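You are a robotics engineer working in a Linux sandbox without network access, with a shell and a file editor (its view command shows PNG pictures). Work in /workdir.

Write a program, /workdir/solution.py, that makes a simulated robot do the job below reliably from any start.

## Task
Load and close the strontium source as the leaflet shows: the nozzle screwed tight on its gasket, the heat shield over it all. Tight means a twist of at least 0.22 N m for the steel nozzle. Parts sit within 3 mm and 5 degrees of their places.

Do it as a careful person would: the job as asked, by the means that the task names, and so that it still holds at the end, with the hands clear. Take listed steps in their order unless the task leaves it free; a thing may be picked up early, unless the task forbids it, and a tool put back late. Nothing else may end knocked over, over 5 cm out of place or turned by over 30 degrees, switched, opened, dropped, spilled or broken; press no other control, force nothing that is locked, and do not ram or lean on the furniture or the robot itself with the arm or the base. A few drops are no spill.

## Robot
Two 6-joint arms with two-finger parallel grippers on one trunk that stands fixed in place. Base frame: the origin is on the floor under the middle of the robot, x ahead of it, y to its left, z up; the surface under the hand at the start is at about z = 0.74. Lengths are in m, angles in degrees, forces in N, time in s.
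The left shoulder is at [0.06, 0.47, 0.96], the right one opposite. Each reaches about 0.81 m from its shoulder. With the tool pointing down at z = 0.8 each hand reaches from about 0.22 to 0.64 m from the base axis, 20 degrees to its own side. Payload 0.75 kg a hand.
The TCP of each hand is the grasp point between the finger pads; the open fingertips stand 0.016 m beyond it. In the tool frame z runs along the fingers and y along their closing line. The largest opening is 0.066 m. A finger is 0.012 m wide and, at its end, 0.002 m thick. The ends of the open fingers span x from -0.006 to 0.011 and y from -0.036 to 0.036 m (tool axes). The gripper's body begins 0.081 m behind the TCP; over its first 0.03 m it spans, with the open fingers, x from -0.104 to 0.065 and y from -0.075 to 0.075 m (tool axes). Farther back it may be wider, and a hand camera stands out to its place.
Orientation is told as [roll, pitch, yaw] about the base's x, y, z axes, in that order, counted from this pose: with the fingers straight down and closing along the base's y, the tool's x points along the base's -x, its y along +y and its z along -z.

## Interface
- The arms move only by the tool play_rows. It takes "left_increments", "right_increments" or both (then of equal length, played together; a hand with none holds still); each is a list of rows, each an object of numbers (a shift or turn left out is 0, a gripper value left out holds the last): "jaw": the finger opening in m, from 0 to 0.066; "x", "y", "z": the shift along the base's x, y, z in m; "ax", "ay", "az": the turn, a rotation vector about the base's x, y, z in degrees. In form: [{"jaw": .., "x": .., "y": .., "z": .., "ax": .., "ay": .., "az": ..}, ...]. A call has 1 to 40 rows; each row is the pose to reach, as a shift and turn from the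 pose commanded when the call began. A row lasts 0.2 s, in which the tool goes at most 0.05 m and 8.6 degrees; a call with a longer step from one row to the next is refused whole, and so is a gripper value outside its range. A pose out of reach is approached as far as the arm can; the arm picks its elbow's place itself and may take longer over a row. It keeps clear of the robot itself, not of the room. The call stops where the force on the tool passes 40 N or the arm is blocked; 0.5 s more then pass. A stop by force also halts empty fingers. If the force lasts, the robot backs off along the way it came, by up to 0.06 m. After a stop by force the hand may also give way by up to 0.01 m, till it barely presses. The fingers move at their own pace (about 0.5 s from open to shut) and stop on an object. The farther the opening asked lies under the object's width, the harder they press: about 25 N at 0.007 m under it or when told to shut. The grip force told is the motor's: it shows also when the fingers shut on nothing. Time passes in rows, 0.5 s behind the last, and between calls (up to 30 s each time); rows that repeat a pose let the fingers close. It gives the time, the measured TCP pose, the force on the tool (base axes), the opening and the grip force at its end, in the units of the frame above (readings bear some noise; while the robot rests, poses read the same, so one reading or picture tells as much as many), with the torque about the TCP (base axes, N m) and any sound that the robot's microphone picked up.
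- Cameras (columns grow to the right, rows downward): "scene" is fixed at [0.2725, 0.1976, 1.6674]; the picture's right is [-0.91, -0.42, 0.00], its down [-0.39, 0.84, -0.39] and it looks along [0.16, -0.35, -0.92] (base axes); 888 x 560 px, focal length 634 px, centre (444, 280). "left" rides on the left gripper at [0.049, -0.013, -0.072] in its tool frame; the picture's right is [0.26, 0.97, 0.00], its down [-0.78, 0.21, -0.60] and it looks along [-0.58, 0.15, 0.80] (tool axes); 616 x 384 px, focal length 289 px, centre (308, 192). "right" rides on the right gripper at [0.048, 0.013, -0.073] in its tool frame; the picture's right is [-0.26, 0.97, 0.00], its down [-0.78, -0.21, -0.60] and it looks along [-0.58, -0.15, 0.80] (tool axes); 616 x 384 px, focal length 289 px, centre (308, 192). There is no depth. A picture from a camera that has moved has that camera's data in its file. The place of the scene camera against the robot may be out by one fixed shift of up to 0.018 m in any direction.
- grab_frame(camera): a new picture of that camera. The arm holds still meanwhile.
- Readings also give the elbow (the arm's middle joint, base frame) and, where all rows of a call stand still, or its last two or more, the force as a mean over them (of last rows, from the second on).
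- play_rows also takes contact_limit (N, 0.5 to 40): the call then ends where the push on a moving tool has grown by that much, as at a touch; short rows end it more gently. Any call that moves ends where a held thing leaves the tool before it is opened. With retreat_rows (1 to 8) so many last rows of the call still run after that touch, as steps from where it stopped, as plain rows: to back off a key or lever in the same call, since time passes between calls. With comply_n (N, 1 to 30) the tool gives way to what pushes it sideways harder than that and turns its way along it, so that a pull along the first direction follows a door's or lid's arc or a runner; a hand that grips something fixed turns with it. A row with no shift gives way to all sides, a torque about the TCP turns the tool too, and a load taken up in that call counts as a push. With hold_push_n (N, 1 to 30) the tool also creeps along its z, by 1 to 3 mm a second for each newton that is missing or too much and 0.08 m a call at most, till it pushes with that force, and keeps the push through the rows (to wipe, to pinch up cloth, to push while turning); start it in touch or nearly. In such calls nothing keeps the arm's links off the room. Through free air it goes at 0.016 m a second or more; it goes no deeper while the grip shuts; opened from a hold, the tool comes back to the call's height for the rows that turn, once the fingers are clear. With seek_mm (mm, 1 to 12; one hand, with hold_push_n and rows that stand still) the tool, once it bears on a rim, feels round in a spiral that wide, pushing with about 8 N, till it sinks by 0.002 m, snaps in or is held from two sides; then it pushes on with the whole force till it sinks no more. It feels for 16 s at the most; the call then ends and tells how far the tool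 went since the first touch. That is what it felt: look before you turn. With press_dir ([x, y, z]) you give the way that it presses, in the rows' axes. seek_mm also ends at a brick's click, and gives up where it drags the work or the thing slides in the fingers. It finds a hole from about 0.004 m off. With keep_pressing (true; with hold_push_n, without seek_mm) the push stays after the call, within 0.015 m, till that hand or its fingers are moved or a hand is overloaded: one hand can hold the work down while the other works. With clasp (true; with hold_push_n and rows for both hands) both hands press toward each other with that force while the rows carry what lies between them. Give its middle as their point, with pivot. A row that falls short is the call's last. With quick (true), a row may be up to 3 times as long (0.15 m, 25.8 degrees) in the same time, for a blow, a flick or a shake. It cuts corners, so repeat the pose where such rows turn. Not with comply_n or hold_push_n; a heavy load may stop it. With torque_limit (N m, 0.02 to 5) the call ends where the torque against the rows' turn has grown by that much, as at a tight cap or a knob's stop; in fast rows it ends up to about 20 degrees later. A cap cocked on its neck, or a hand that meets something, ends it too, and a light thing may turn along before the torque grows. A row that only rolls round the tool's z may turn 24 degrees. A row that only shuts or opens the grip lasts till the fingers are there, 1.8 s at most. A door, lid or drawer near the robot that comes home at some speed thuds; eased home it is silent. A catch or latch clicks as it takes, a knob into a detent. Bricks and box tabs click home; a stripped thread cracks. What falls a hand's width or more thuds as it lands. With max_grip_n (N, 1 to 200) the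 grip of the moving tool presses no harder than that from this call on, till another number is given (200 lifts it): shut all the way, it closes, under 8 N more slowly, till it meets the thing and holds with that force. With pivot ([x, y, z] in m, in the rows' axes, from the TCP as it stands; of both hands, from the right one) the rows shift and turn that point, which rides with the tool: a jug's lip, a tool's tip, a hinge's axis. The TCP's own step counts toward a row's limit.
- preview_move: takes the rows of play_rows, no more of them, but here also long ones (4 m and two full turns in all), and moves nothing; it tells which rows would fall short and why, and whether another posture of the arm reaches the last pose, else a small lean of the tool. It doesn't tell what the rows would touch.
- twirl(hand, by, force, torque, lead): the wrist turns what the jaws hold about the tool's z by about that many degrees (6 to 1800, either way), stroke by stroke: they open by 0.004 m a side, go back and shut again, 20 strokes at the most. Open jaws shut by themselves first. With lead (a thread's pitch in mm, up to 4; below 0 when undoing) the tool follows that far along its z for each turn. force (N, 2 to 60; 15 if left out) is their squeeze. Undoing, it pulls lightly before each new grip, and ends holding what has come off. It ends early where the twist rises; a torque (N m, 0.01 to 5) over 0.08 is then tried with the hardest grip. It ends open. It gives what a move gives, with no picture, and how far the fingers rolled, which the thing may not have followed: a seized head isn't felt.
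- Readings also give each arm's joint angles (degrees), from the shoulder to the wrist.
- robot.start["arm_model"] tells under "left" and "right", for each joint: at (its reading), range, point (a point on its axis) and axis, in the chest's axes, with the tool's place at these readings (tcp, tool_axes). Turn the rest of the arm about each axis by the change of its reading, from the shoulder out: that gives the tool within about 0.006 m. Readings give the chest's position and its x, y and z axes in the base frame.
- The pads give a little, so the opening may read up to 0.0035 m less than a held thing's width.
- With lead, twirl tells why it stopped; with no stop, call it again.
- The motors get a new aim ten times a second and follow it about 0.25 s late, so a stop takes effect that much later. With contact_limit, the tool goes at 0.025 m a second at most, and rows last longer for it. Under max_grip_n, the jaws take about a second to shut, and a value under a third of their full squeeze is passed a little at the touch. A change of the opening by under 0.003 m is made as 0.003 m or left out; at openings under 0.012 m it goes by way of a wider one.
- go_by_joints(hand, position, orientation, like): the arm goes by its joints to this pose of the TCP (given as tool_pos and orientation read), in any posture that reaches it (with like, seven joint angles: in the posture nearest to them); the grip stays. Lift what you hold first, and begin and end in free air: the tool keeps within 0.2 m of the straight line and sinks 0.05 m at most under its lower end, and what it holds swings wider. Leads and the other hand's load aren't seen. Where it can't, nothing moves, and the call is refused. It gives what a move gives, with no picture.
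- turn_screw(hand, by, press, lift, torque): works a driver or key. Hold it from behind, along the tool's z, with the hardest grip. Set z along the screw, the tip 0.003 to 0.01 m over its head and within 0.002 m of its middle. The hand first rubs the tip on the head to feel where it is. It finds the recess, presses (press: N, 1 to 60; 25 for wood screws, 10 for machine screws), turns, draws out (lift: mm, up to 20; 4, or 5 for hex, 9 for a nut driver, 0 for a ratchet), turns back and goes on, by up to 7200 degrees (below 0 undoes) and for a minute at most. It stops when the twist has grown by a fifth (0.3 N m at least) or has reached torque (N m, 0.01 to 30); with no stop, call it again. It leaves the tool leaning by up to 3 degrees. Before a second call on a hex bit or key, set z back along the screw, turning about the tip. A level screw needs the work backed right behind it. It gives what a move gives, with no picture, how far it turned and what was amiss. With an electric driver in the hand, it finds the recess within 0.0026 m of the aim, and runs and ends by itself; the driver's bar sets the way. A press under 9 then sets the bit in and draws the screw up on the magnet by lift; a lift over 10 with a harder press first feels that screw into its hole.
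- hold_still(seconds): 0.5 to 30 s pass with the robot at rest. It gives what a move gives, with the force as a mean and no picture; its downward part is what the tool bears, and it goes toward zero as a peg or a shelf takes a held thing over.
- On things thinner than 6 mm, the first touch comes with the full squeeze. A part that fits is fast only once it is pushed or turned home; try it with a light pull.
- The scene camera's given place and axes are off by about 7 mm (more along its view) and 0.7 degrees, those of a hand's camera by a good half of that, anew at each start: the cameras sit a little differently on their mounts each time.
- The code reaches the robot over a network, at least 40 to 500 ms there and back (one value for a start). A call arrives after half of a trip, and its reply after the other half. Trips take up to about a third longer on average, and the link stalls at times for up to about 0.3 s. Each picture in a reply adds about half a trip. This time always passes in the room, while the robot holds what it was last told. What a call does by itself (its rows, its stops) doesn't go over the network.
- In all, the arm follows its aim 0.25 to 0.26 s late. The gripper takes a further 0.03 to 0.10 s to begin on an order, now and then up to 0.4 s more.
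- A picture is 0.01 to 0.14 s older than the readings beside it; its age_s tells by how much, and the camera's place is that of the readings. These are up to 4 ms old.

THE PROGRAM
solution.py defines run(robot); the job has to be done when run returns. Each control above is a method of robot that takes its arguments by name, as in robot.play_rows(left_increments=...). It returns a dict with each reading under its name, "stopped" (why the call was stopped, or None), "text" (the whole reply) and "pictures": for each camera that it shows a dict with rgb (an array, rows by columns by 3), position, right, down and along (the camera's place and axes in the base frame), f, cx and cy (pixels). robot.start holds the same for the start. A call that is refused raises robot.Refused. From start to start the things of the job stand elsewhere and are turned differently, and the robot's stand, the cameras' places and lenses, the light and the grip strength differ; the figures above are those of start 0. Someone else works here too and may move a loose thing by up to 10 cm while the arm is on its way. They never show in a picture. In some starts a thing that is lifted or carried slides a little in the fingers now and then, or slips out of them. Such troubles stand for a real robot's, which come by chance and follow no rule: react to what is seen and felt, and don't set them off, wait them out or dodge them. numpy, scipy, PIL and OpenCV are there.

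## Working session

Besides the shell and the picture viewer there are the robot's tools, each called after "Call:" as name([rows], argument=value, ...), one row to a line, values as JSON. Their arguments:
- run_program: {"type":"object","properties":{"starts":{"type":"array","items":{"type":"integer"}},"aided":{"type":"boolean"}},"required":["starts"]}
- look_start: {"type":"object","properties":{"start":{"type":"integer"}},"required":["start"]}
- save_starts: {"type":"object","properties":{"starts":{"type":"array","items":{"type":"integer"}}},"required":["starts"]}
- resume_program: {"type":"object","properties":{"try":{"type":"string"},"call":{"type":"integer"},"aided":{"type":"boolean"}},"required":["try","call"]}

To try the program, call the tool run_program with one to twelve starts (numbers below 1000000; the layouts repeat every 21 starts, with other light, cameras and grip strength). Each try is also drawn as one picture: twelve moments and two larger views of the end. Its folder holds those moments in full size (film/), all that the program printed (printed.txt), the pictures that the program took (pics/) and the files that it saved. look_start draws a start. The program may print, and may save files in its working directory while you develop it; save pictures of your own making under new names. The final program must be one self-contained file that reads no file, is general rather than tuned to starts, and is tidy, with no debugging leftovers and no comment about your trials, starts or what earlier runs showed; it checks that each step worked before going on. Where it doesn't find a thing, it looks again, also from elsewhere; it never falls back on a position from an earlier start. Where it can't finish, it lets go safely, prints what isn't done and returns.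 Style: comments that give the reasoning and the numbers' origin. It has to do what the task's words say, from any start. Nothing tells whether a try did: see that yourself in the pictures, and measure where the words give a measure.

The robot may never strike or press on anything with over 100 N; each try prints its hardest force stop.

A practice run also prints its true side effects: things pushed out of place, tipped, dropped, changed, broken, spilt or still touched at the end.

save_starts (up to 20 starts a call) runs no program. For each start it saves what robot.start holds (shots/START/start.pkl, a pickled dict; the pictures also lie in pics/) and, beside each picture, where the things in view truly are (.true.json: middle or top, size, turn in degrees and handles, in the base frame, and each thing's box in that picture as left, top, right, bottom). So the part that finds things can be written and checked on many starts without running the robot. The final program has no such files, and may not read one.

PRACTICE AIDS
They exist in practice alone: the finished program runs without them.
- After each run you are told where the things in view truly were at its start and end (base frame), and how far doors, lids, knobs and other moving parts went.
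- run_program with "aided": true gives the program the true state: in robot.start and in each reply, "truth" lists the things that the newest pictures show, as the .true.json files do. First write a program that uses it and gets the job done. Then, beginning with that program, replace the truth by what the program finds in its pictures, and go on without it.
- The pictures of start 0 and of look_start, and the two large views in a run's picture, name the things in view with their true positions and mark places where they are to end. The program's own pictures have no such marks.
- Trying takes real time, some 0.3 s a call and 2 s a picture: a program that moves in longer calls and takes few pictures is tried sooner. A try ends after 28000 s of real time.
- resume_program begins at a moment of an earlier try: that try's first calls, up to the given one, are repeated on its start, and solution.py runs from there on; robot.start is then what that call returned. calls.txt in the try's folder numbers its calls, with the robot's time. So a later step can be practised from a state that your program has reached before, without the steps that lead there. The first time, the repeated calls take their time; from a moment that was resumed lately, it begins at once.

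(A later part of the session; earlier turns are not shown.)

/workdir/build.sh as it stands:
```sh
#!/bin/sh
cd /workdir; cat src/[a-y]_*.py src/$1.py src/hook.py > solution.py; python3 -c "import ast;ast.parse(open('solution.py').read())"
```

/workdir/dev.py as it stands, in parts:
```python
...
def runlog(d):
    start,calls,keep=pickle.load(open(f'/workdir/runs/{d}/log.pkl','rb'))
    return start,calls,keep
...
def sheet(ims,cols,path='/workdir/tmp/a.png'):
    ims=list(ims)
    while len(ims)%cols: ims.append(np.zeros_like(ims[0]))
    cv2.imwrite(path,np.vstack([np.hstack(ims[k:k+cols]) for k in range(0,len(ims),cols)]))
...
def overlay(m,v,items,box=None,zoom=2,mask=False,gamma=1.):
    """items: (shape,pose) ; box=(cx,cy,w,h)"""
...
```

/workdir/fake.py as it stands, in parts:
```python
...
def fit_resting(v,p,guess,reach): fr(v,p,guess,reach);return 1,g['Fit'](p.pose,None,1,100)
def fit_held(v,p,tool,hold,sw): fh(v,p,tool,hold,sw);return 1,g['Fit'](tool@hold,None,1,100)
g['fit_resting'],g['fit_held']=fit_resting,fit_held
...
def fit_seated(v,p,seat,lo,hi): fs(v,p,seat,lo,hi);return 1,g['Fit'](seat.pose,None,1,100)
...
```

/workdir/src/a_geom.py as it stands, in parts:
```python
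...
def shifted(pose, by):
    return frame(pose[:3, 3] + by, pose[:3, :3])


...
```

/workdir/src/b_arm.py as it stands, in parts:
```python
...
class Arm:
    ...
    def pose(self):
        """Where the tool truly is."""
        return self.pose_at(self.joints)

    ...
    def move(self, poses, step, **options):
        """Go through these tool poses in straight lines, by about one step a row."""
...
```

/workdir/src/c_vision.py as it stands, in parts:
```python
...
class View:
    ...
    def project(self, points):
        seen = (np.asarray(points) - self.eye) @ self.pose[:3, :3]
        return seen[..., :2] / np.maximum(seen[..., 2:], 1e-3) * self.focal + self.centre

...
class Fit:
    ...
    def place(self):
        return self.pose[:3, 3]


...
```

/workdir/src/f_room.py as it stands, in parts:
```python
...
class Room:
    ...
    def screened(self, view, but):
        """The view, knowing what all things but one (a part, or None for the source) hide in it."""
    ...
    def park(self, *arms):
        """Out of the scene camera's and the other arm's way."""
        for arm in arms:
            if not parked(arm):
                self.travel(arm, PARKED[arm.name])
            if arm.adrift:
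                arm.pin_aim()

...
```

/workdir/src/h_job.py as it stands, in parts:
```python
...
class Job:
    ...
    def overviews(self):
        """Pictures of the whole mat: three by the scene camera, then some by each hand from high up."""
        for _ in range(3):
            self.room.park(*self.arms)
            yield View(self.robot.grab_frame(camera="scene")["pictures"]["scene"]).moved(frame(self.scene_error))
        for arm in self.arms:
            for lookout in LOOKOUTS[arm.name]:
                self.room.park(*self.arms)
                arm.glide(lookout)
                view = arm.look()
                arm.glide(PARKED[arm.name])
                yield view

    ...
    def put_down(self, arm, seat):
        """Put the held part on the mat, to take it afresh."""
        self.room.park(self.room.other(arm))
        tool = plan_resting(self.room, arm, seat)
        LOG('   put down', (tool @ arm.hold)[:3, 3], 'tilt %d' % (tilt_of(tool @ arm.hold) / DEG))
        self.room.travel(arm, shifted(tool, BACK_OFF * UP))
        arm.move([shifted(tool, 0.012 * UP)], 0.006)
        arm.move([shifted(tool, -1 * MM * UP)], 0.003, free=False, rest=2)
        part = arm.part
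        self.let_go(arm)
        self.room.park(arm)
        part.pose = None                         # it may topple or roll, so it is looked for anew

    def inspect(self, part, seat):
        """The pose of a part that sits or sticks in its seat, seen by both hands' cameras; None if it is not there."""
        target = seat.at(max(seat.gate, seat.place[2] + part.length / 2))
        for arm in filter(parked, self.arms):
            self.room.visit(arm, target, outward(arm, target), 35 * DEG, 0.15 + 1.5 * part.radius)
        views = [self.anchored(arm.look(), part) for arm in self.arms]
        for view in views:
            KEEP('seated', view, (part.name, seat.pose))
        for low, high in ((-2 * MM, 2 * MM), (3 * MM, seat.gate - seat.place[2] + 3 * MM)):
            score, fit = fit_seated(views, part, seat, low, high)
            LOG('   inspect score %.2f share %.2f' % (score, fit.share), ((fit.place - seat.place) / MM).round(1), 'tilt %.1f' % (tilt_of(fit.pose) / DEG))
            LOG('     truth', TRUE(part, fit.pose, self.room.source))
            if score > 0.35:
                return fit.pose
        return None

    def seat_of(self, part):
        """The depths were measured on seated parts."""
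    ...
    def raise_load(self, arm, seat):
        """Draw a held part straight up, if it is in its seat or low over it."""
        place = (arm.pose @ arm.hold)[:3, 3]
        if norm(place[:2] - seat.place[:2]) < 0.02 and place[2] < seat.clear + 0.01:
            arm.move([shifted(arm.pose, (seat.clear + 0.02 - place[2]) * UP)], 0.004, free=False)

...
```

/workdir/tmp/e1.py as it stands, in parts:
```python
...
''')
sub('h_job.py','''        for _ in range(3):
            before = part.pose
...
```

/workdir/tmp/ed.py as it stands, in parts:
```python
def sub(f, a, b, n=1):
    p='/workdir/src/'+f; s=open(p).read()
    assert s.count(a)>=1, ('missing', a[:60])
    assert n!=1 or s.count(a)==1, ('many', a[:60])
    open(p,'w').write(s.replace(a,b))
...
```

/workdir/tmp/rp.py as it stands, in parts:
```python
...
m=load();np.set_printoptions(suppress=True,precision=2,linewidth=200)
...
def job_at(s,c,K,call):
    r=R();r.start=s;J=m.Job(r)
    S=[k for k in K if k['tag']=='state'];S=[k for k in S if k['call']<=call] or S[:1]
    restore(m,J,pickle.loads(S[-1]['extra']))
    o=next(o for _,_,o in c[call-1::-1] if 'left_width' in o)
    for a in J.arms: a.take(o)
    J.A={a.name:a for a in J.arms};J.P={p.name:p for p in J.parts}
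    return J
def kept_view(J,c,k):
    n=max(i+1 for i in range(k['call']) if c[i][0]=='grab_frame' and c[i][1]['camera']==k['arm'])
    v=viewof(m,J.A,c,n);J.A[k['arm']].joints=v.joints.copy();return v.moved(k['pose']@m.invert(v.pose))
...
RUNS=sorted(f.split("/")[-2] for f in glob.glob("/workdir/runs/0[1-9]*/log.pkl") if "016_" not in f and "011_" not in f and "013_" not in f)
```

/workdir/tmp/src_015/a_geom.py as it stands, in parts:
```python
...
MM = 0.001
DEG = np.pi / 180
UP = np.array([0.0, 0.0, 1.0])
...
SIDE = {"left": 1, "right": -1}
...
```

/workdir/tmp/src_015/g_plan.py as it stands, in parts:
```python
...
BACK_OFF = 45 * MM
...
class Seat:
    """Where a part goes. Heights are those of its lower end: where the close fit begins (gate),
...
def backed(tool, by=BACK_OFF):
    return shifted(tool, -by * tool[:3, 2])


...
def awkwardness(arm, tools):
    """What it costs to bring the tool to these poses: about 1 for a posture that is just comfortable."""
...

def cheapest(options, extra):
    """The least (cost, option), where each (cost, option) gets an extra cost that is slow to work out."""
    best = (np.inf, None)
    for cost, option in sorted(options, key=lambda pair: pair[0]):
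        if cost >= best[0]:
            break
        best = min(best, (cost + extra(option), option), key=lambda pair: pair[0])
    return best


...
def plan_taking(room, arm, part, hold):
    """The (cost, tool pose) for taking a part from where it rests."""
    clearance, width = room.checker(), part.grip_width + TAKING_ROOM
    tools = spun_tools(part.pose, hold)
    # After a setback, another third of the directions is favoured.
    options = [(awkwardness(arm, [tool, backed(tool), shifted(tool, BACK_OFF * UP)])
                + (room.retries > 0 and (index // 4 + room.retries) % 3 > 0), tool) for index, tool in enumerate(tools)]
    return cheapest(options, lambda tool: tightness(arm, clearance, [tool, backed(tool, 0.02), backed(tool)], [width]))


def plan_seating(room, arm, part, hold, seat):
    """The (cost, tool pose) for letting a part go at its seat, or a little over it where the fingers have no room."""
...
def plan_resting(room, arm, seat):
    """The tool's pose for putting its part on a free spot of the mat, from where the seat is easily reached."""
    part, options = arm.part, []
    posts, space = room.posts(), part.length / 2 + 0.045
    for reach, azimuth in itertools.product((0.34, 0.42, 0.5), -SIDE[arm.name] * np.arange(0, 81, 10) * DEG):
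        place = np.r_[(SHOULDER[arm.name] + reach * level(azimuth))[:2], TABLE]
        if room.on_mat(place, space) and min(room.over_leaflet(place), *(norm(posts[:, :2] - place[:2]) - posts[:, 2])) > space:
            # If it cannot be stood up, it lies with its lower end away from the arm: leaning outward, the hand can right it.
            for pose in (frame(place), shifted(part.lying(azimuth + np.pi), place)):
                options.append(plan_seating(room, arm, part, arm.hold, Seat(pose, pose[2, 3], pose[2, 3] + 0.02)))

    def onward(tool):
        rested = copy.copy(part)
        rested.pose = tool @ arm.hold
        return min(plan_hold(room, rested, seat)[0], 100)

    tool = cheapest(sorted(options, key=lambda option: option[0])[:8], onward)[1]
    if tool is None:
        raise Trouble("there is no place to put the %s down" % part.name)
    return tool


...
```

```bash
cd /workdir && cat src/c_vision.py
```

```text
# ------------------------------------------------------------------ vision

# A finger in the tool frame, with y counted from its inner face; fitted to hand-camera pictures at several
# openings. Its outline there is made of three straight edges (start, direction, length, way out): the ridge
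# on the camera's side, the tip and the far edge of the inner face. Two convex pieces cover all of it.
FINGER_EDGES = [((9.6, 2.3, 13.5), (0.2, 0.43, -1), 20, (0.3, 1, 0.3)), ((1, 0, 15.1), (1, 0, 0), 7, (0, 0, 1)),
                ((-1, 0.1, 13.5), (-0.35, 0.1, -1), 34, (-1, 0, 0))]
FINGER_PIECES = [np.array(piece) * MM for piece in (
    [(0, 0, 15.1), (9.3, 0, 15.1), (9.3, 1.9, 15.1), (0, 1.9, 15.1),
     (22, 6, -50), (22, 30, -50), (-23, 6, -50), (-23, 30, -50)],
    [(x, y, z) for x, z in ((18, -30), (26, -42), (29, -52), (25, -62), (-25, -62)) for y in (6, 33)])]
FINGER_PLANES = [ConvexHull(piece).equations for piece in FINGER_PIECES]


class View:
    """A picture with its camera's pose; that of a hand camera follows the arm's calibration."""

    def __init__(self, picture, arm=None):
        self.rgb = cv2.GaussianBlur(np.asarray(picture["rgb"], np.float32), (0, 0), 0.6)
        self.focal = picture["f"]
        # The given centre counts from the picture's corner, an index from the first pixel's middle.
        self.centre = np.array([picture["cx"], picture["cy"]]) - 0.5
        self.size = np.array(self.rgb.shape[1::-1])
        self.pose = frame(picture["position"], Rotation.from_matrix(
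            np.array([picture["right"], picture["down"], picture["along"]]).T).as_matrix())
        self.arm = arm
        self.screens = []                        # functions that tell which points other things hide from an eye
        self.fingers = np.zeros(self.rgb.shape[:2], np.uint8)
        self.maps = {}                           # the colours, worked out once for all copies of the view
        if arm:
            self.joints, self.width = inverse(arm.name, self.pose @ invert(arm.given_mount)), arm.width
            self.refresh()

    def refresh(self):
        """Take over the arm's present calibration, and mask its fingers."""
        self.tool = self.arm.pose_at(self.joints)
        self.pose = self.tool @ self.arm.mount
        self.fingers[:] = 0
        for bit, side in ((1, -1), (2, 1)):
            mask = np.zeros_like(self.fingers)
            for piece in FINGER_PIECES:
                corners = self.project(carry(self.tool, (piece + [0, self.width / 2, 0]) * [1, side, 1]))
                cv2.fillConvexPoly(mask, cv2.convexHull(np.round(corners).astype(np.int32)), bit)
            self.fingers |= cv2.dilate(mask, np.ones((5, 5), np.uint8))

    def moved(self, motion):
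        """The same picture with its camera's pose corrected."""
        view = copy.copy(self)
        view.pose = motion @ self.pose
        if self.arm:
            view.tool = motion @ self.tool
        return view

    @property
    def eye(self):
        return self.pose[:3, 3]

    def project(self, points):
        seen = (np.asarray(points) - self.eye) @ self.pose[:3, :3]
        return seen[..., :2] / np.maximum(seen[..., 2:], 1e-3) * self.focal + self.centre

    def ray(self, pixels):
        flat = (np.asarray(pixels, float) - self.centre) / self.focal
        return np.concatenate([flat, np.ones_like(flat[..., :1])], -1) @ self.pose[:3, :3].T

    def on_level(self, pixels, height):
        ray = self.ray(pixels)
        return self.eye + ray * ((height - self.eye[2]) / np.minimum(ray[..., 2:], -1e-3))

    def shows(self, points):
        """Which points lie in the picture and not behind a finger or a screen."""
        pixels = self.project(points)
        clear = ((pixels > 3) & (pixels < self.size - 4)).all(-1)
        if self.arm:
            covered = self.pick(pixels, self.fingers)
            across = carry(invert(self.tool), points)[..., 1]
            for bit, side in ((1, -1), (2, 1)):
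                outside = np.maximum(side * across, side * self.arm.mount[1, 3]) > self.width / 2
                clear &= ~(outside & (covered & bit > 0))
        for hides in self.screens:
            clear &= ~hides(points, self.eye)
        return clear

    def sample(self, pixels, image=None):
        image = self.rgb if image is None else image
        where = [pixels[..., 1], pixels[..., 0]]
        if image.ndim == 2:
            return map_coordinates(image, where, order=1, mode="nearest")
        return np.stack([self.sample(pixels, image[..., k]) for k in range(image.shape[2])], -1)

    def pick(self, pixels, image):
        """The nearest pixels' values, zero outside the picture."""
        index = np.clip(pixels + 0.5, 0, self.size - 1).astype(np.int32)
        return image[index[..., 1], index[..., 0]] * (np.abs(pixels - index).max(-1) < 1)

    def grain(self, blur):
        """Edge direction as a complex number of twice the normal's angle, of length 1 on any clear edge."""
        across, down = (cv2.Sobel(self.rgb, -1, *order) / 8 for order in ((1, 0), (0, 1)))
        field = ((across + 1j * down) ** 2).sum(-1)
        field = field / (np.abs(field) + 60) * (self.fingers == 0)
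        return cv2.GaussianBlur(field.real, (0, 0), blur) + 1j * cv2.GaussianBlur(field.imag, (0, 0), blur)

    @property
    def colours(self):
        """How well each pixel fits each colour (0 to 1). The green mat tells the light's cast and strength."""
        if self.maps:
            return self.maps
        red, green, blue = np.moveaxis(np.log(self.rgb + 4), -1, 0)
        warmth, blueness = red - green, blue - green
        mat = (warmth < min(np.percentile(warmth, 4) + 0.12, -0.03)) & (blueness < -0.05) & (green > 3.7)
        if mat.sum() < 500:
            mat = warmth <= np.percentile(warmth, 4)
        # In white light the mat has 0.3 less red and 0.25 less blue than green, on this log scale.
        warmth, blueness = warmth - np.median(warmth[mat]) - 0.3, blueness - np.median(blueness[mat]) - 0.25
        light = green - np.median(green[mat])

        def ramp(value, zero, one):
            return np.clip((value - zero) / (one - zero), 0, 1)

        bare = ramp(warmth, -0.2, -0.1)
        grey = bare * ramp(warmth, 0.3, 0.15) * ramp(blueness, -0.6, -0.4)
        glare = ramp(self.rgb[..., 0], 225, 245)     # polished copper that mirrors a lamp shows white
        maps = {"bare": bare, "red": ramp(warmth, 0.3, 0.7) * ramp(blueness + 0.3 * warmth, -0.3, -0.1),
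                "copper": np.maximum(ramp(warmth, 0.1, 0.25) * ramp(blueness + 0.3 * warmth, -0.05, -0.2), glare),
                "brass": ramp(warmth, -0.15, 0) * ramp(blueness, -0.4, -0.65), "white": grey * ramp(light, -0.1, 0.3),
                "steel": grey * ramp(light, -0.6, -0.25), "olive": grey * ramp(light, -0.55, -0.15),
                "black": grey * ramp(light, -0.1, -0.4)}
        # Patches much larger than the nozzle's tip or the gasket are the yellow tape, paper or the source.
        for colour, size in (("brass", 14 * MM), ("copper", 40 * MM)):
            _, patch, boxes, _ = cv2.connectedComponentsWithStats((maps[colour] > 0.1).astype(np.uint8))
            maps[colour] = maps[colour] * (boxes[:, 2:4].max(1) < 12 + size * self.focal / (self.eye[2] - TABLE))[patch]
        self.maps.update({colour: fit * (self.fingers == 0) for colour, fit in maps.items()})
        return self.maps


# How the colour changes across an edge, going outward. ANY takes whichever change is strongest.
ANY = (0.0, 0.0, 0.0)
DARK = (0.58, 0.58, 0.58)
BRIGHT = (-0.58, -0.58, -0.58)
WARM = (-1.0, 0.5, 0.5)


def edge(points, along, outward, change):
    """Samples of an edge, a row each: place, direction of the edge, way out of the thing, colour change."""
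    return np.hstack([np.broadcast_to(part, np.shape(points)) for part in (points, along, outward, change)])


def circle(centre, radius, count, change=ANY):
    angle = (np.arange(count) + 0.5) * 2 * np.pi / count
    out = np.c_[np.cos(angle), np.sin(angle), np.zeros(count)]
    return edge(np.asarray(centre) + radius * out, np.cross(UP, out), out, change)


def flanks(eye, radius, low, high, count, change=ANY):
    """The two lines where the sight grazes an upright cylinder."""
    if norm(eye[:2]) < radius * 1.05:
        return np.zeros((0, 12))
    heights = (low + (high - low) * (np.arange(count) + 0.5) / count)[:, None] * UP
    outs = [level(bearing(eye) + side * np.arccos(radius / norm(eye[:2]))) for side in (-1, 1)]
    return np.vstack([edge(heights + radius * out, UP, out, change) for out in outs])


def behind(points, eye, radius, low, high, centre=(0, 0)):
    """Which points an upright cylinder hides from the eye."""
    sight = eye - points
    start = points[..., :2] - centre
    rise = np.where(np.abs(sight[..., 2]) < 1e-9, 1e-9, sight[..., 2])
    ends = np.clip([(low - points[..., 2]) / rise, (high - points[..., 2]) / rise], 0, 1)
    first, last = ends.min(0), ends.max(0)
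    nearest = np.clip(-(start * sight[..., :2]).sum(-1) / ((sight[..., :2] ** 2).sum(-1) + 1e-12), first, last)
    return (last > first + 1e-4) & (norm(start + nearest[..., None] * sight[..., :2]) < radius)


def outline(view, shape, pose):
    """A shape's visible edge samples in a view: points in the base frame, pixels, outward normals, changes."""
    rows = shape(carry(invert(pose), view.eye))
    points = carry(pose, rows[:, :3])
    pixels = view.project(points)
    along = unit(view.project(points + rows[:, 3:6] @ pose[:3, :3].T * 1e-4) - pixels)
    normals = np.c_[along[:, 1], -along[:, 0]]
    out = view.project(points + rows[:, 6:9] @ pose[:3, :3].T * 1e-4) - pixels
    normals *= np.where((out * normals).sum(1) < 0, -1, 1)[:, None]
    keep = view.shows(points)
    return points[keep], pixels[keep], normals[keep], rows[keep, 9:]


def find_edges(view, pixels, normals, changes, reach):
    """How far along its normal each sample's edge lies (pixels), and whether there is one."""
    steps = np.arange(-reach - 1, reach + 1.01, 0.5)
    colours = view.sample(pixels[:, None] + steps[:, None] * normals[:, None])
    slope, steps = colours[:, 2:] - colours[:, :-2], steps[1:-1]
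    score = np.where(changes.any(1)[:, None], (slope * changes[:, None]).sum(-1), norm(slope))
    peak = np.zeros_like(score)
    peak[:, 1:-1] = score[:, 1:-1] * (score[:, 1:-1] >= np.maximum(score[:, 2:], score[:, :-2]))
    best = np.clip((peak * np.exp(-0.5 * (steps / reach) ** 2)).argmax(1), 1, len(steps) - 2)
    index = np.arange(len(pixels))
    before, top, after = (score[index, best + k] for k in (-1, 0, 1))
    offset = steps[best] + 0.25 * (before - after) / np.minimum(before - 2 * top + after, -1e-6)
    return offset, peak[index, best] > 5      # grain alone changes by less than 5 grey levels a pixel


def edge_scores(view, shape, pose, shifts, grain):
    """For each shift of the pose, how well the picture's edges run along the shape's (about 0 to 1)."""
    points, _, normals, _ = outline(view, shape, pose)
    if not len(points):
        return np.zeros(len(shifts))
    facing = (normals[:, 0] - 1j * normals[:, 1]) ** 2
    return np.concatenate([(view.pick(view.project(points + part[:, None]), grain) * facing).real.mean(1)
                           for part in np.array_split(shifts, len(shifts) // 2000 + 1)])


def peaks(places, scores, apart, count):
    """The indices of the best scores whose places lie well apart."""
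    scores, best = np.array(scores), []
    while len(best) < count and np.isfinite(scores.max()):
        best.append(scores.argmax())
        scores[norm(places - places[best[-1]]) < apart] = -np.inf
    return best


def grid(radius, step):
    """Level shifts that fill a disc."""
    line = np.arange(-np.ceil(radius / step), np.ceil(radius / step) + 1) * step
    shifts = np.stack(np.meshgrid(line, line, [0.0]), -1).reshape(-1, 3)
    return shifts[norm(shifts) <= radius + 1e-9]


class Fit:
    """A fitted pose, its information matrix, and the share of the shape's edges found where they belong."""

    def __init__(self, pose, information, share, count):
        self.pose, self.information, self.share, self.count = pose, information, share, count

    @property
    def place(self):
        return self.pose[:3, 3]


def fit_shape(views, shape, pose, spread, reaches=(6, 4, 3, 2, 2), expected=None):
    """Move a shape until its edges lie on those of the pictures.

    spread: how far each of the six parts of the pose may be from the expected pose (one sigma).
    """
    expected = pose if expected is None else expected
    prior = np.diag(1 / np.square(spread)) if np.ndim(spread) == 1 else np.linalg.inv(spread)
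    for reach in reaches:
        slopes, offsets, total = [np.zeros((0, 6))], [np.zeros(0)], 0
        for view in views:
            points, pixels, normals, changes = outline(view, shape, pose)
            if len(points):
                offset, found = find_edges(view, pixels, normals, changes, reach)
                pull = np.stack([((view.project(points + step) - pixels) * normals).sum(1)
                                 for step in np.eye(3) * 1e-5], 1) / 1e-5
                slopes.append(np.hstack([pull, np.cross(points - pose[:3, 3], pull)])[found])
                offsets.append(offset[found])
                total += len(points)
        slope, offset = np.vstack(slopes), np.concatenate(offsets)
        # Neighbouring samples share their errors, so each counts as if it were a pixel or more off.
        sigma, step, away = max(1.0, reach / 2), np.zeros(6), gap(expected, pose)
        for scale in (reach, reach / 2, reach / 4, reach / 4, reach / 4):
            weight = 1 / (1 + ((offset - slope @ step) / scale) ** 2) / sigma ** 2
            information = slope.T * weight @ slope
            step = np.linalg.solve(information + prior, slope.T * weight @ offset - prior @ away)
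        pose = nudged(pose, step)
    good = (np.abs(offset - slope @ step) < 0.8).sum()
    return Fit(pose, information, good / max(total, 1), total)


def finger_shape(width):
    rows = []
    for start, direction, length, outward in FINGER_EDGES:
        points = (np.array(start) + np.outer(np.linspace(0, length, 4 + length // 2), direction)) * MM + [0, width / 2, 0]
        for mirror in ([1, -1, 1], [1, 1, 1]):
            rows.append(edge(points * mirror, unit(np.multiply(direction, mirror)), np.multiply(outward, mirror), ANY))
    return lambda eye: np.vstack(rows)


def unmasked(view):
    view = copy.copy(view)
    view.fingers = np.zeros_like(view.fingers)
    return view


def find_mount(views):
    """A hand camera's rough pose in the tool frame, from views of the empty fingers.

    It sits up to 9 mm across its line of sight and 16 mm along it from its given place. At any one opening
    other edges of the fingers fit nearly as well as their outline, so the views must be at several.
    """
    shifts = np.vstack([grid(10 * MM, 0.8 * MM) + depth * MM * UP for depth in range(-16, 17)])
    scores = sum(edge_scores(view, finger_shape(view.width), view.tool, shifts @ view.pose[:3, :3].T, view.grain(1.5))
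                 for view in map(unmasked, views))
    return views[0].arm.mount @ frame(-shifts[scores.argmax()])


def fit_fingers(view):
    """Fit the empty fingers in a hand camera's view; the fit's pose is the tool's."""
    return fit_shape([unmasked(view)], finger_shape(view.width), view.tool, [2 * MM] * 3 + [0.4 * DEG] * 3, (4, 3, 2, 2))


# ------------------------------------------------------------------ source
# Sizes measured in calibrated hand-camera pictures. The source's frame lies in the middle of the
# copper body's top face, its y axis through the two heater holes.

BODY_RADIUS, BODY_HEIGHT, BODY_TOP = 35 * MM, 36.3 * MM, TABLE + 74 * MM
NECK_RADIUS, NECK_HEIGHT, BORE_RADIUS = 13.35 * MM, 14.2 * MM, 9.2 * MM
HOLES = np.array([[0, -27.25, 0], [0, 27.25, 0]]) * MM
FLANGE_RADIUS, PLATE_RADIUS, PLATE_HEIGHT = 51.5 * MM, 85 * MM, 16 * MM
DOTS = np.array([46 * MM * level(k * np.pi / 4) - BODY_HEIGHT * UP for k in range(8)])


def source_shape(eye, marks=True):
    """The source's edges; without its marks (holes and dots) it looks the same however it is turned."""
    foot = circle(-BODY_HEIGHT * UP, BODY_RADIUS, 50, WARM)
    flange = np.vstack([circle(-BODY_HEIGHT * UP, FLANGE_RADIUS, 40)] + [circle(dot, 3 * MM, 8, DARK) for dot in DOTS if marks])
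    rows = np.vstack([circle((0, 0, 0), BODY_RADIUS, 60), foot[((eye - foot[:, :3]) * foot[:, 6:9]).sum(1) > 0],
                      flanks(eye, BODY_RADIUS, -BODY_HEIGHT, 0, 6, WARM),
                      flange[~behind(flange[:, :3], eye, BODY_RADIUS + 1.5 * MM, -BODY_HEIGHT, 0)]]
                     + [circle(hole, 4.05 * MM, 10, DARK) for hole in HOLES if marks])
    rows = rows[~behind(rows[:, :3], eye, NECK_RADIUS + 1.5 * MM, 0, NECK_HEIGHT)]
    return np.vstack([rows, circle(NECK_HEIGHT * UP, NECK_RADIUS, 24), circle(NECK_HEIGHT * UP, BORE_RADIUS, 18, DARK)])


def plain_source_shape(eye):
    return source_shape(eye, marks=False)


def source_turn(view, pose):
    """Turn the source's pose about its axis until the two holes and the flange's dots fall on dark spots."""
    grey = view.rgb.mean(-1)
    size = 3 * MM / norm(pose[:3, 3] - view.eye) * view.focal
    spots = cv2.GaussianBlur(grey, (0, 0), size * 0.5) - cv2.GaussianBlur(grey, (0, 0), size * 1.5)

    def darkness(angle):
        turned = pose @ frame(axes=about_z(angle))
        eye, marks = carry(invert(turned), view.eye), np.vstack([HOLES, HOLES, DOTS])
        marks = marks[~behind(marks, eye, BODY_RADIUS, -BODY_HEIGHT, 0) & ~behind(marks, eye, NECK_RADIUS, 0, NECK_HEIGHT)]
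        return view.sample(view.project(carry(turned, marks)), spots).sum()

    return pose @ frame(axes=about_z(min(np.arange(-90, 90, 1.5) * DEG, key=darkness)))


def first_source_fit(view, pose):
    """Fit the source in a view whose camera may still be centimetres and several degrees off."""
    sight = pose[:3, 3] - view.eye
    across = grid(0.06, 0.008 * norm(sight)) @ view.pose[:3, :3].T
    shifts = np.vstack([across + sight * farther for farther in np.arange(-0.15, 0.16, 0.03)])
    scores = edge_scores(view, plain_source_shape, pose, shifts, view.grain(2.0))
    fits = []
    for index in peaks(shifts, scores, 0.008, 8):
        start = fit_shape([view], plain_source_shape, shifted(pose, shifts[index]), [0.01] * 3 + [4 * DEG] * 3,
                          (6, 5, 4, 3)).pose
        fits.append(fit_shape([view], source_shape, source_turn(view, start), [0.01] * 3 + [5 * DEG] * 3))
    return max(fits, key=lambda fit: fit.share)


def source_from_above(view):
    """Find the source in the scene picture, anywhere that the hands can work."""
    red, green, blue = np.moveaxis(view.rgb, -1, 0)
    copper = np.clip((red - green) / (red + 20) / 0.25, 0, 1) * np.clip(((red - blue) / (red + 20) - 0.3) / 0.2, 0, 1)
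    grain, best = view.grain(1.0), []
    for tile in grid(0.3, 0.08) + [0.47, 0, BODY_TOP]:
        shifts = grid(0.06, 2 * MM)
        scores = edge_scores(view, plain_source_shape, frame(tile), shifts, grain)
        ring = circle(tile, 25 * MM, 16)[:, :3]
        scores += 0.3 * view.pick(view.project(ring + shifts[:, None]), copper).mean(1)
        best.append((scores.max(), tile + shifts[scores.argmax()]))
    score, place = max(best, key=lambda found: found[0])
    return source_turn(view, frame(place)), score
```

```bash
cd /workdir/tmp && python3 - <<'E'
from ed import *
sub('h_job.py','''        arm.move([shifted(tool, -1 * MM * UP)], 0.003, free=False, rest=2)
        part = arm.part
''','''        with suppress(Trouble):                  # a stop here only means that the part has met the mat early
            arm.move([shifted(tool, -1 * MM * UP)], 0.003, free=False, rest=2)
        part = arm.part
''')
sub('h_job.py','''            if score > 0.35:
                return fit.pose''','''            if score > 0.27:                     # an empty seat gets under 0.2, and the gasket as little as 0.3
                return fit.pose''')
sub('h_job.py','''            for _ in range(3):
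                with suppress(Trouble):
                    if arm.part:
                        self.put_down(arm, self.seat_of(arm.part))
                    self.room.park(arm)
''','''            for self.room.retries in range(6):
                with suppress(Trouble):
                    if arm.part:
                        self.raise_load(arm, self.seat_of(arm.part))
                        self.put_down(arm, self.seat_of(arm.part))
                    self.room.park(arm)
''')
sub('g_plan.py','''    for reach, azimuth in itertools.product((0.34, 0.42, 0.5), -SIDE[arm.name] * np.arange(0, 81, 10) * DEG):
''','''    for index, (reach, azimuth) in enumerate(itertools.product((0.34, 0.42, 0.5), -SIDE[arm.name] * np.arange(0, 81, 10) * DEG)):
''')
sub('g_plan.py','''                options.append(plan_seating(room, arm, part, arm.hold, Seat(pose, pose[2, 3], pose[2, 3] + 0.02)))
''','''                cost, tool = plan_seating(room, arm, part, arm.hold, Seat(pose, pose[2, 3], pose[2, 3] + 0.02))
                options.append((cost + disfavour(room, index), tool))
''')
sub('g_plan.py','''    # After a setback, another third of the directions is favoured.
    options = [(awkwardness(arm, [tool, backed(tool), shifted(tool, BACK_OFF * UP)])
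                + (room.retries > 0 and (index // 4 + room.retries) % 3 > 0), tool) for index, tool in enumerate(tools)]
''','''    options = [(awkwardness(arm, [tool, backed(tool), shifted(tool, BACK_OFF * UP)]) + disfavour(room, index // 4), tool)
               for index, tool in enumerate(tools)]
''')
sub('g_plan.py','''def cheapest(options, extra):''','''def disfavour(room, index):
    """After each setback, another third of the options is favoured."""
    return room.retries > 0 and (index + room.retries) % 3 > 0


def cheapest(options, extra):''')
E
cd /workdir && sed -i "s/def fit_held(v,p,tool,hold,sw): fh(v,p,tool,hold,sw);return 1,g\['Fit'\](tool@hold,None,1,100)/def fit_held(v,p,hold,sl,sw): fh(v,p,hold,sl,sw);return 1,g['Fit'](v[-1].arm.pose@hold,None,1,100)/" fake.py && ./build.sh z_main && (time python3 fake.py 12; tail -5 tmp/log.txt; grep -E "plan|TROUBLE" tmp/log.txt)
```

```text
The source is loaded and closed.
time 542.8000000000001
[325]       anchor right  share 0.15 n 33 [-0.26 -0.35 -0.44 -0.13  0.07  0.06]
[325]    inspect score 1.00 share 1.00 [0. 0. 0.] tilt 0.0
[325]      truth c [0.481, -0.212, 0.797] z [0.74, 0.855] tilt 0 yaw -130.0 minus fit [  11.  -272.   -38.2]
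[325]       route left [0, np.int32(1)] lack 0.0
[326]       route right [0, np.int32(1)] lack 0.0
[6]    plan first heater left 15 cost 1.8
[8]    plan first heater left 15 cost 1.8
[43]    plan second heater right 38 cost 10.4
[45]    plan second heater right 38 cost 10.4
[80]    plan crucible right 30 cost 3.8
[82]    plan crucible right 30 cost 3.8
[118]    plan slug left 15 cost 3.5
[120]    plan slug left 15 cost 3.5
[157]    plan gasket left 23 cost 5.9
[159]    plan gasket left 23 cost 5.9
[193]    plan nozzle left 52 cost 12.8
[195]    plan nozzle left 52 cost 12.8
[289]    plan shield left 23 cost 0.6
[291]    plan shield left 23 cost 0.6
real	0m44.893s
user	0m43.162s
sys	0m0.290s
```

```bash
cd /workdir/tmp && cat rp.py && cat ../dev.py && ls -la ../runs/*/log.pkl
```

```text
"""Rebuild a Job at a call of a logged run (state from the last snapshot)."""
import sys,time; sys.path.insert(0,'/workdir')
from dev import *
m=load();np.set_printoptions(suppress=True,precision=2,linewidth=200)
MM,DEG,UP=m.MM,m.DEG,m.UP
class R: pass
def restore(m,J,st):
    P={p.name:p for p in J.parts}
    for a,x in zip(J.arms,st['arms']):
        for k in('zero','aim','jaw','mount','given_mount','hold'): setattr(a,k,x[k])
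        a.adrift=x.get('adrift',True);'adrift' in x and vars(a.friction).update(x['fr']);a.part=P.get(x['part'])
    for p,x in zip(J.parts,st['parts']): vars(p).update(x)
    J.room.source,J.room.leaflet,J.scene_error=st['source'],st['leaflet'],st['err']
    J.room.stands={P[k]:v for k,v in st['stands'].items()};J.seated=[P[k] for k in st['seated']]
def job_at(s,c,K,call):
    r=R();r.start=s;J=m.Job(r)
    S=[k for k in K if k['tag']=='state'];S=[k for k in S if k['call']<=call] or S[:1]
    restore(m,J,pickle.loads(S[-1]['extra']))
    o=next(o for _,_,o in c[call-1::-1] if 'left_width' in o)
    for a in J.arms: a.take(o)
    J.A={a.name:a for a in J.arms};J.P={p.name:p for p in J.parts}
    return J
def kept_view(J,c,k):
    n=max(i+1 for i in range(k['call']) if c[i][0]=='grab_frame' and c[i][1]['camera']==k['arm'])
    v=viewof(m,J.A,c,n);J.A[k['arm']].joints=v.joints.copy();return v.moved(k['pose']@m.invert(v.pose))
def truths(c,call,part):
    return [t for x in c[max(call-2,0):call] for t in x[2].get('truth',[]) if t['name'].endswith(part.name.split()[-1]) and 'centre' in t][::-1]
def world_off(J):
    y=J.room.source[1,3];return np.array([.475,min([.165,.065,.015,-.085,-.035,.115,-.135,-.185,.215],key=lambda v:abs(v-y)),.8145])-J.room.source[:3,3]
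RUNS=sorted(f.split("/")[-2] for f in glob.glob("/workdir/runs/0[1-9]*/log.pkl") if "016_" not in f and "011_" not in f and "013_" not in f)
import sys,glob,pickle,types
def load(extra=()):
    m=types.ModuleType('sol');src=''.join(open(f).read() for f in sorted(glob.glob('/workdir/src/[a-y]_*.py')))
    open('/workdir/tmp/_all.py','w').write(src)
    m.LOG=lambda *a:None;m.KEEP=m.LOG;m.SNAP=m.LOG;m.TRUE=m.LOG
    exec(compile(src,'/workdir/tmp/_all.py','exec'),m.__dict__);return m
import cv2,numpy as np
def runlog(d):
    start,calls,keep=pickle.load(open(f'/workdir/runs/{d}/log.pkl','rb'))
    return start,calls,keep
def picture(calls,n):
    p=dict(next(iter(calls[n-1][2]['pictures'].values())));p['rgb']=cv2.imdecode(p['rgb'],1);return p
def sheet(ims,cols,path='/workdir/tmp/a.png'):
    ims=list(ims)
    while len(ims)%cols: ims.append(np.zeros_like(ims[0]))
    cv2.imwrite(path,np.vstack([np.hstack(ims[k:k+cols]) for k in range(0,len(ims),cols)]))
class _R: pass
def fakearms(m,start):
    r=_R();r.start=start;return {n:m.Arm(r,n) for n in m.SIDE}
def viewof(m,A,calls,n):
    """view of call n (1-based count as in KEEP)"""
    cam=calls[n-1][1]['camera'];p=picture(calls,n)
    if cam not in A: return m.View(p)
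    A[cam].width=next(o[cam+'_width'] for _,_,o in calls[n-1::-1] if cam+'_width' in o)
    return m.View(p,A[cam])
def overlay(m,v,items,box=None,zoom=2,mask=False,gamma=1.):
    """items: (shape,pose) ; box=(cx,cy,w,h)"""
    im=(np.clip(v.rgb[...,::-1]/255,0,1)**gamma*255).astype(np.uint8)
    if mask: im[(v.fingers>0)&(cv2.erode(v.fingers,np.ones((3,3),np.uint8))==0)]=(255,0,255)
    cx,cy,w,h=box or (im.shape[1]/2,im.shape[0]/2,im.shape[1],im.shape[0]);x0,y0=int(cx-w/2),int(cy-h/2)
    z=cv2.warpAffine(im,np.array([[zoom,0,(.5-x0)*zoom-.5],[0,zoom,(.5-y0)*zoom-.5]],float),(int(w*zoom),int(h*zoom)),flags=cv2.INTER_CUBIC)
    for k,(sh,P) in enumerate(items):
        for p in m.outline(v,sh,P)[1]: cv2.circle(z,tuple(np.round((p+.5-[x0,y0])*zoom-.5).astype(int).tolist()),1,[(255,255,0),(0,255,255),(255,0,255)][k%3],-1)
    return z
-rw-r--r-- 1 agent agent  5075928 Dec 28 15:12 ../runs/003_start2/log.pkl
-rw-r--r-- 1 agent agent 17405580 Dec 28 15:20 ../runs/004_start0/log.pkl
-rw-r--r-- 1 agent agent 17430428 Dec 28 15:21 ../runs/004_start2/log.pkl
-rw-r--r-- 1 agent agent 16230214 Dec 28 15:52 ../runs/005_start11/log.pkl
-rw-r--r-- 1 agent agent 18132674 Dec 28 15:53 ../runs/005_start14/log.pkl
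-rw-r--r-- 1 agent agent 16352680 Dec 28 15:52 ../runs/005_start18/log.pkl
-rw-r--r-- 1 agent agent 17115205 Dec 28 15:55 ../runs/005_start2/log.pkl
-rw-r--r-- 1 agent agent  7660951 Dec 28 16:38 ../runs/006_start13/log.pkl
-rw-r--r-- 1 agent agent 15501253 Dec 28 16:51 ../runs/006_start18/log.pkl
-rw-r--r-- 1 agent agent 17112439 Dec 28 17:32 ../runs/007_start11/log.pkl
-rw-r--r-- 1 agent agent 20854226 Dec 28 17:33 ../runs/007_start14/log.pkl
-rw-r--r-- 1 agent agent 18346132 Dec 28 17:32 ../runs/007_start16/log.pkl
-rw-r--r-- 1 agent agent  9274239 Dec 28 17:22 ../runs/007_start2/log.pkl
-rw-r--r-- 1 agent agent 18700441 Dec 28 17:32 ../runs/007_start6/log.pkl
-rw-r--r-- 1 agent agent  3678558 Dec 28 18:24 ../runs/008_start4/log.pkl
-rw-r--r-- 1 agent agent  5298048 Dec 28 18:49 ../runs/009_start4/log.pkl
-rw-r--r-- 1 agent agent 17231530 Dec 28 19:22 ../runs/010_start11/log.pkl
-rw-r--r-- 1 agent agent 25214512 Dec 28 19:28 ../runs/010_start16/log.pkl
-rw-r--r-- 1 agent agent 22148533 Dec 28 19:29 ../runs/010_start2/log.pkl
-rw-r--r-- 1 agent agent  1312339 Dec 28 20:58 ../runs/011_start6/log.pkl
-rw-r--r-- 1 agent agent 39788047 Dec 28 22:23 ../runs/012_start3/log.pkl
-rw-r--r-- 1 agent agent 29386146 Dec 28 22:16 ../runs/012_start7/log.pkl
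-rw-r--r-- 1 agent agent  2999319 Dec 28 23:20 ../runs/013_start11/log.pkl
-rw-r--r-- 1 agent agent 39480233 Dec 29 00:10 ../runs/014_start11/log.pkl
-rw-r--r-- 1 agent agent 14335035 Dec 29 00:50 ../runs/015_start19/log.pkl
-rw-r--r-- 1 agent agent  5856286 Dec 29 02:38 ../runs/016_start17/log.pkl
```

```bash
cd /workdir/tmp && cat > b_absent.py <<'E'
"""inspect scores of each part on the views taken before it was in (absent) and after (present)."""
from rp import *
ims=[]
for run in sys.argv[1:] or RUNS:
    s,c,K=runlog(run)
    S=[k for k in K if k['tag']=='seated']
    pairs=[(S[i],S[i+1]) for i in range(0,len(S)-1,2)]
    for a,b in pairs:
        J=job_at(s,c,K,b['call'])
        vs=[kept_view(J,c,k) for k in (a,b)]
        here=J.P[a['extra'][0]];i=J.parts.index(here)
        out=[]
        for part in J.parts[i:i+2]:
            if part is not here:
                here.pose=J.seat_of(here).pose
                if here not in J.seated: J.seated.append(here)
            part.pose=None
            seat=J.seat_of(part)
            V=[J.room.screened(v,part) for v in vs]
            r=[m.fit_seated(V,part,seat,lo,hi) for lo,hi in ((-2*MM,2*MM),(3*MM,seat.gate-seat.place[2]+3*MM))]
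            out.append('%s %s %s'%(part.name,'present' if part is here else 'absent',[(round(float(x[0]),2),round(x[1].share,2),round((x[1].place[2]-seat.place[2])/MM,1)) for x in r]))
            if part.name=='gasket':
                for v in V: ims.append(overlay(m,v,[(part.shape,r[0][1].pose)],(*v.project(seat.place),90,70),4))
        print(run,' | '.join(out).replace('np.float64',''),flush=True)
sheet(ims[:16],4)
E
python3 b_absent.py 012_start3 012_start7 014_start11 010_start16 010_start2
```

```text
012_start3 first heater present [(0.52, (0.58), (0.3)), (0.55, (0.64), (0.5))] | second heater absent [(0.09, (0.17), (2.9)), (0.19, (0.23), (22.8))]
012_start3 second heater present [(0.56, (0.7), (0.6)), (0.56, (0.7), (0.7))] | crucible absent [(0.07, (0.23), (-0.6)), (0.26, (0.38), (34.5))]
012_start3 crucible present [(0.62, (0.71), (-0.1)), (0.62, (0.73), (-0.0))] | slug absent [(0.04, (0.19), (-0.7)), (0.14, (0.27), (42.8))]
012_start3 slug present [(0.56, (0.77), (1.0)), (0.56, (0.77), (1.1))] | gasket absent [(0.12, (0.79), (-1.9)), (0.46, (0.62), (-1.0))]
012_start3 gasket present [(0.61, (0.76), (0.3)), (0.63, (0.79), (0.3))] | nozzle absent [(0.14, (0.26), (-1.0)), (0.12, (0.24), (3.2))]
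012_start7 first heater present [(0.59, (0.74), (0.4)), (0.59, (0.74), (0.4))] | second heater absent [(0.13, (0.12), (1.2)), (0.14, (0.15), (1.5))]
012_start7 second heater present [(0.58, (0.74), (0.7)), (0.58, (0.72), (0.7))] | crucible absent [(0.11, (0.38), (-1.3)), (0.24, (0.36), (35.6))]
012_start7 crucible present [(0.62, (0.76), (-0.4)), (0.62, (0.76), (-0.3))] | slug absent [(0.22, (0.35), (-4.8)), (0.14, (0.26), (6.0))]
014_start11 first heater present [(0.59, (0.76), (0.6)), (0.59, (0.76), (0.7))] | second heater absent [(0.11, (0.15), (1.0)), (0.09, (0.17), (3.7))]
014_start11 second heater present [(0.61, (0.75), (0.7)), (0.61, (0.76), (0.7))] | crucible absent [(0.16, (0.27), (-4.1)), (0.16, (0.29), (33.9))]
014_start11 crucible present [(0.63, (0.76), (-0.2)), (0.62, (0.74), (-0.2))] | slug absent [(0.22, (0.3), (-5.0)), (0.16, (0.25), (30.6))]
014_start11 slug present [(0.56, (0.75), (0.8)), (0.56, (0.74), (0.9))] | gasket absent [(0.38, (0.74), (-1.4)), (0.46, (0.59), (-0.3))]
014_start11 gasket present [(0.19, (0.59), (-1.4)), (0.63, (0.78), (0.2))] | nozzle absent [(0.08, (0.17), (-2.3)), (0.08, (0.19), (2.4))]
014_start11 nozzle present [(0.55, (0.69), (-0.1)), (0.54, (0.68), (-0.0))] | shield absent [(0.09, (0.16), (0.1)), (0.16, (0.27), (36.6))]
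014_start11 nozzle present [(0.63, (0.82), (-4.3)), (0.27, (0.35), (4.8))] | shield absent [(0.07, (0.11), (-0.3)), (0.1, (0.17), (27.7))]
014_start11 shield present [(0.7, (0.91), (0.9)), (0.7, (0.91), (0.9))]
010_start16 first heater present [(0.5, (0.62), (0.6)), (0.51, (0.64), (0.7))] | second heater absent [(0.36, (0.51), (0.6)), (0.37, (0.52), (0.6))]
010_start2 first heater present [(0.5, (0.63), (0.2)), (0.5, (0.63), (0.3))] | second heater absent [(0.34, (0.48), (0.5)), (0.33, (0.43), (0.7))]
```

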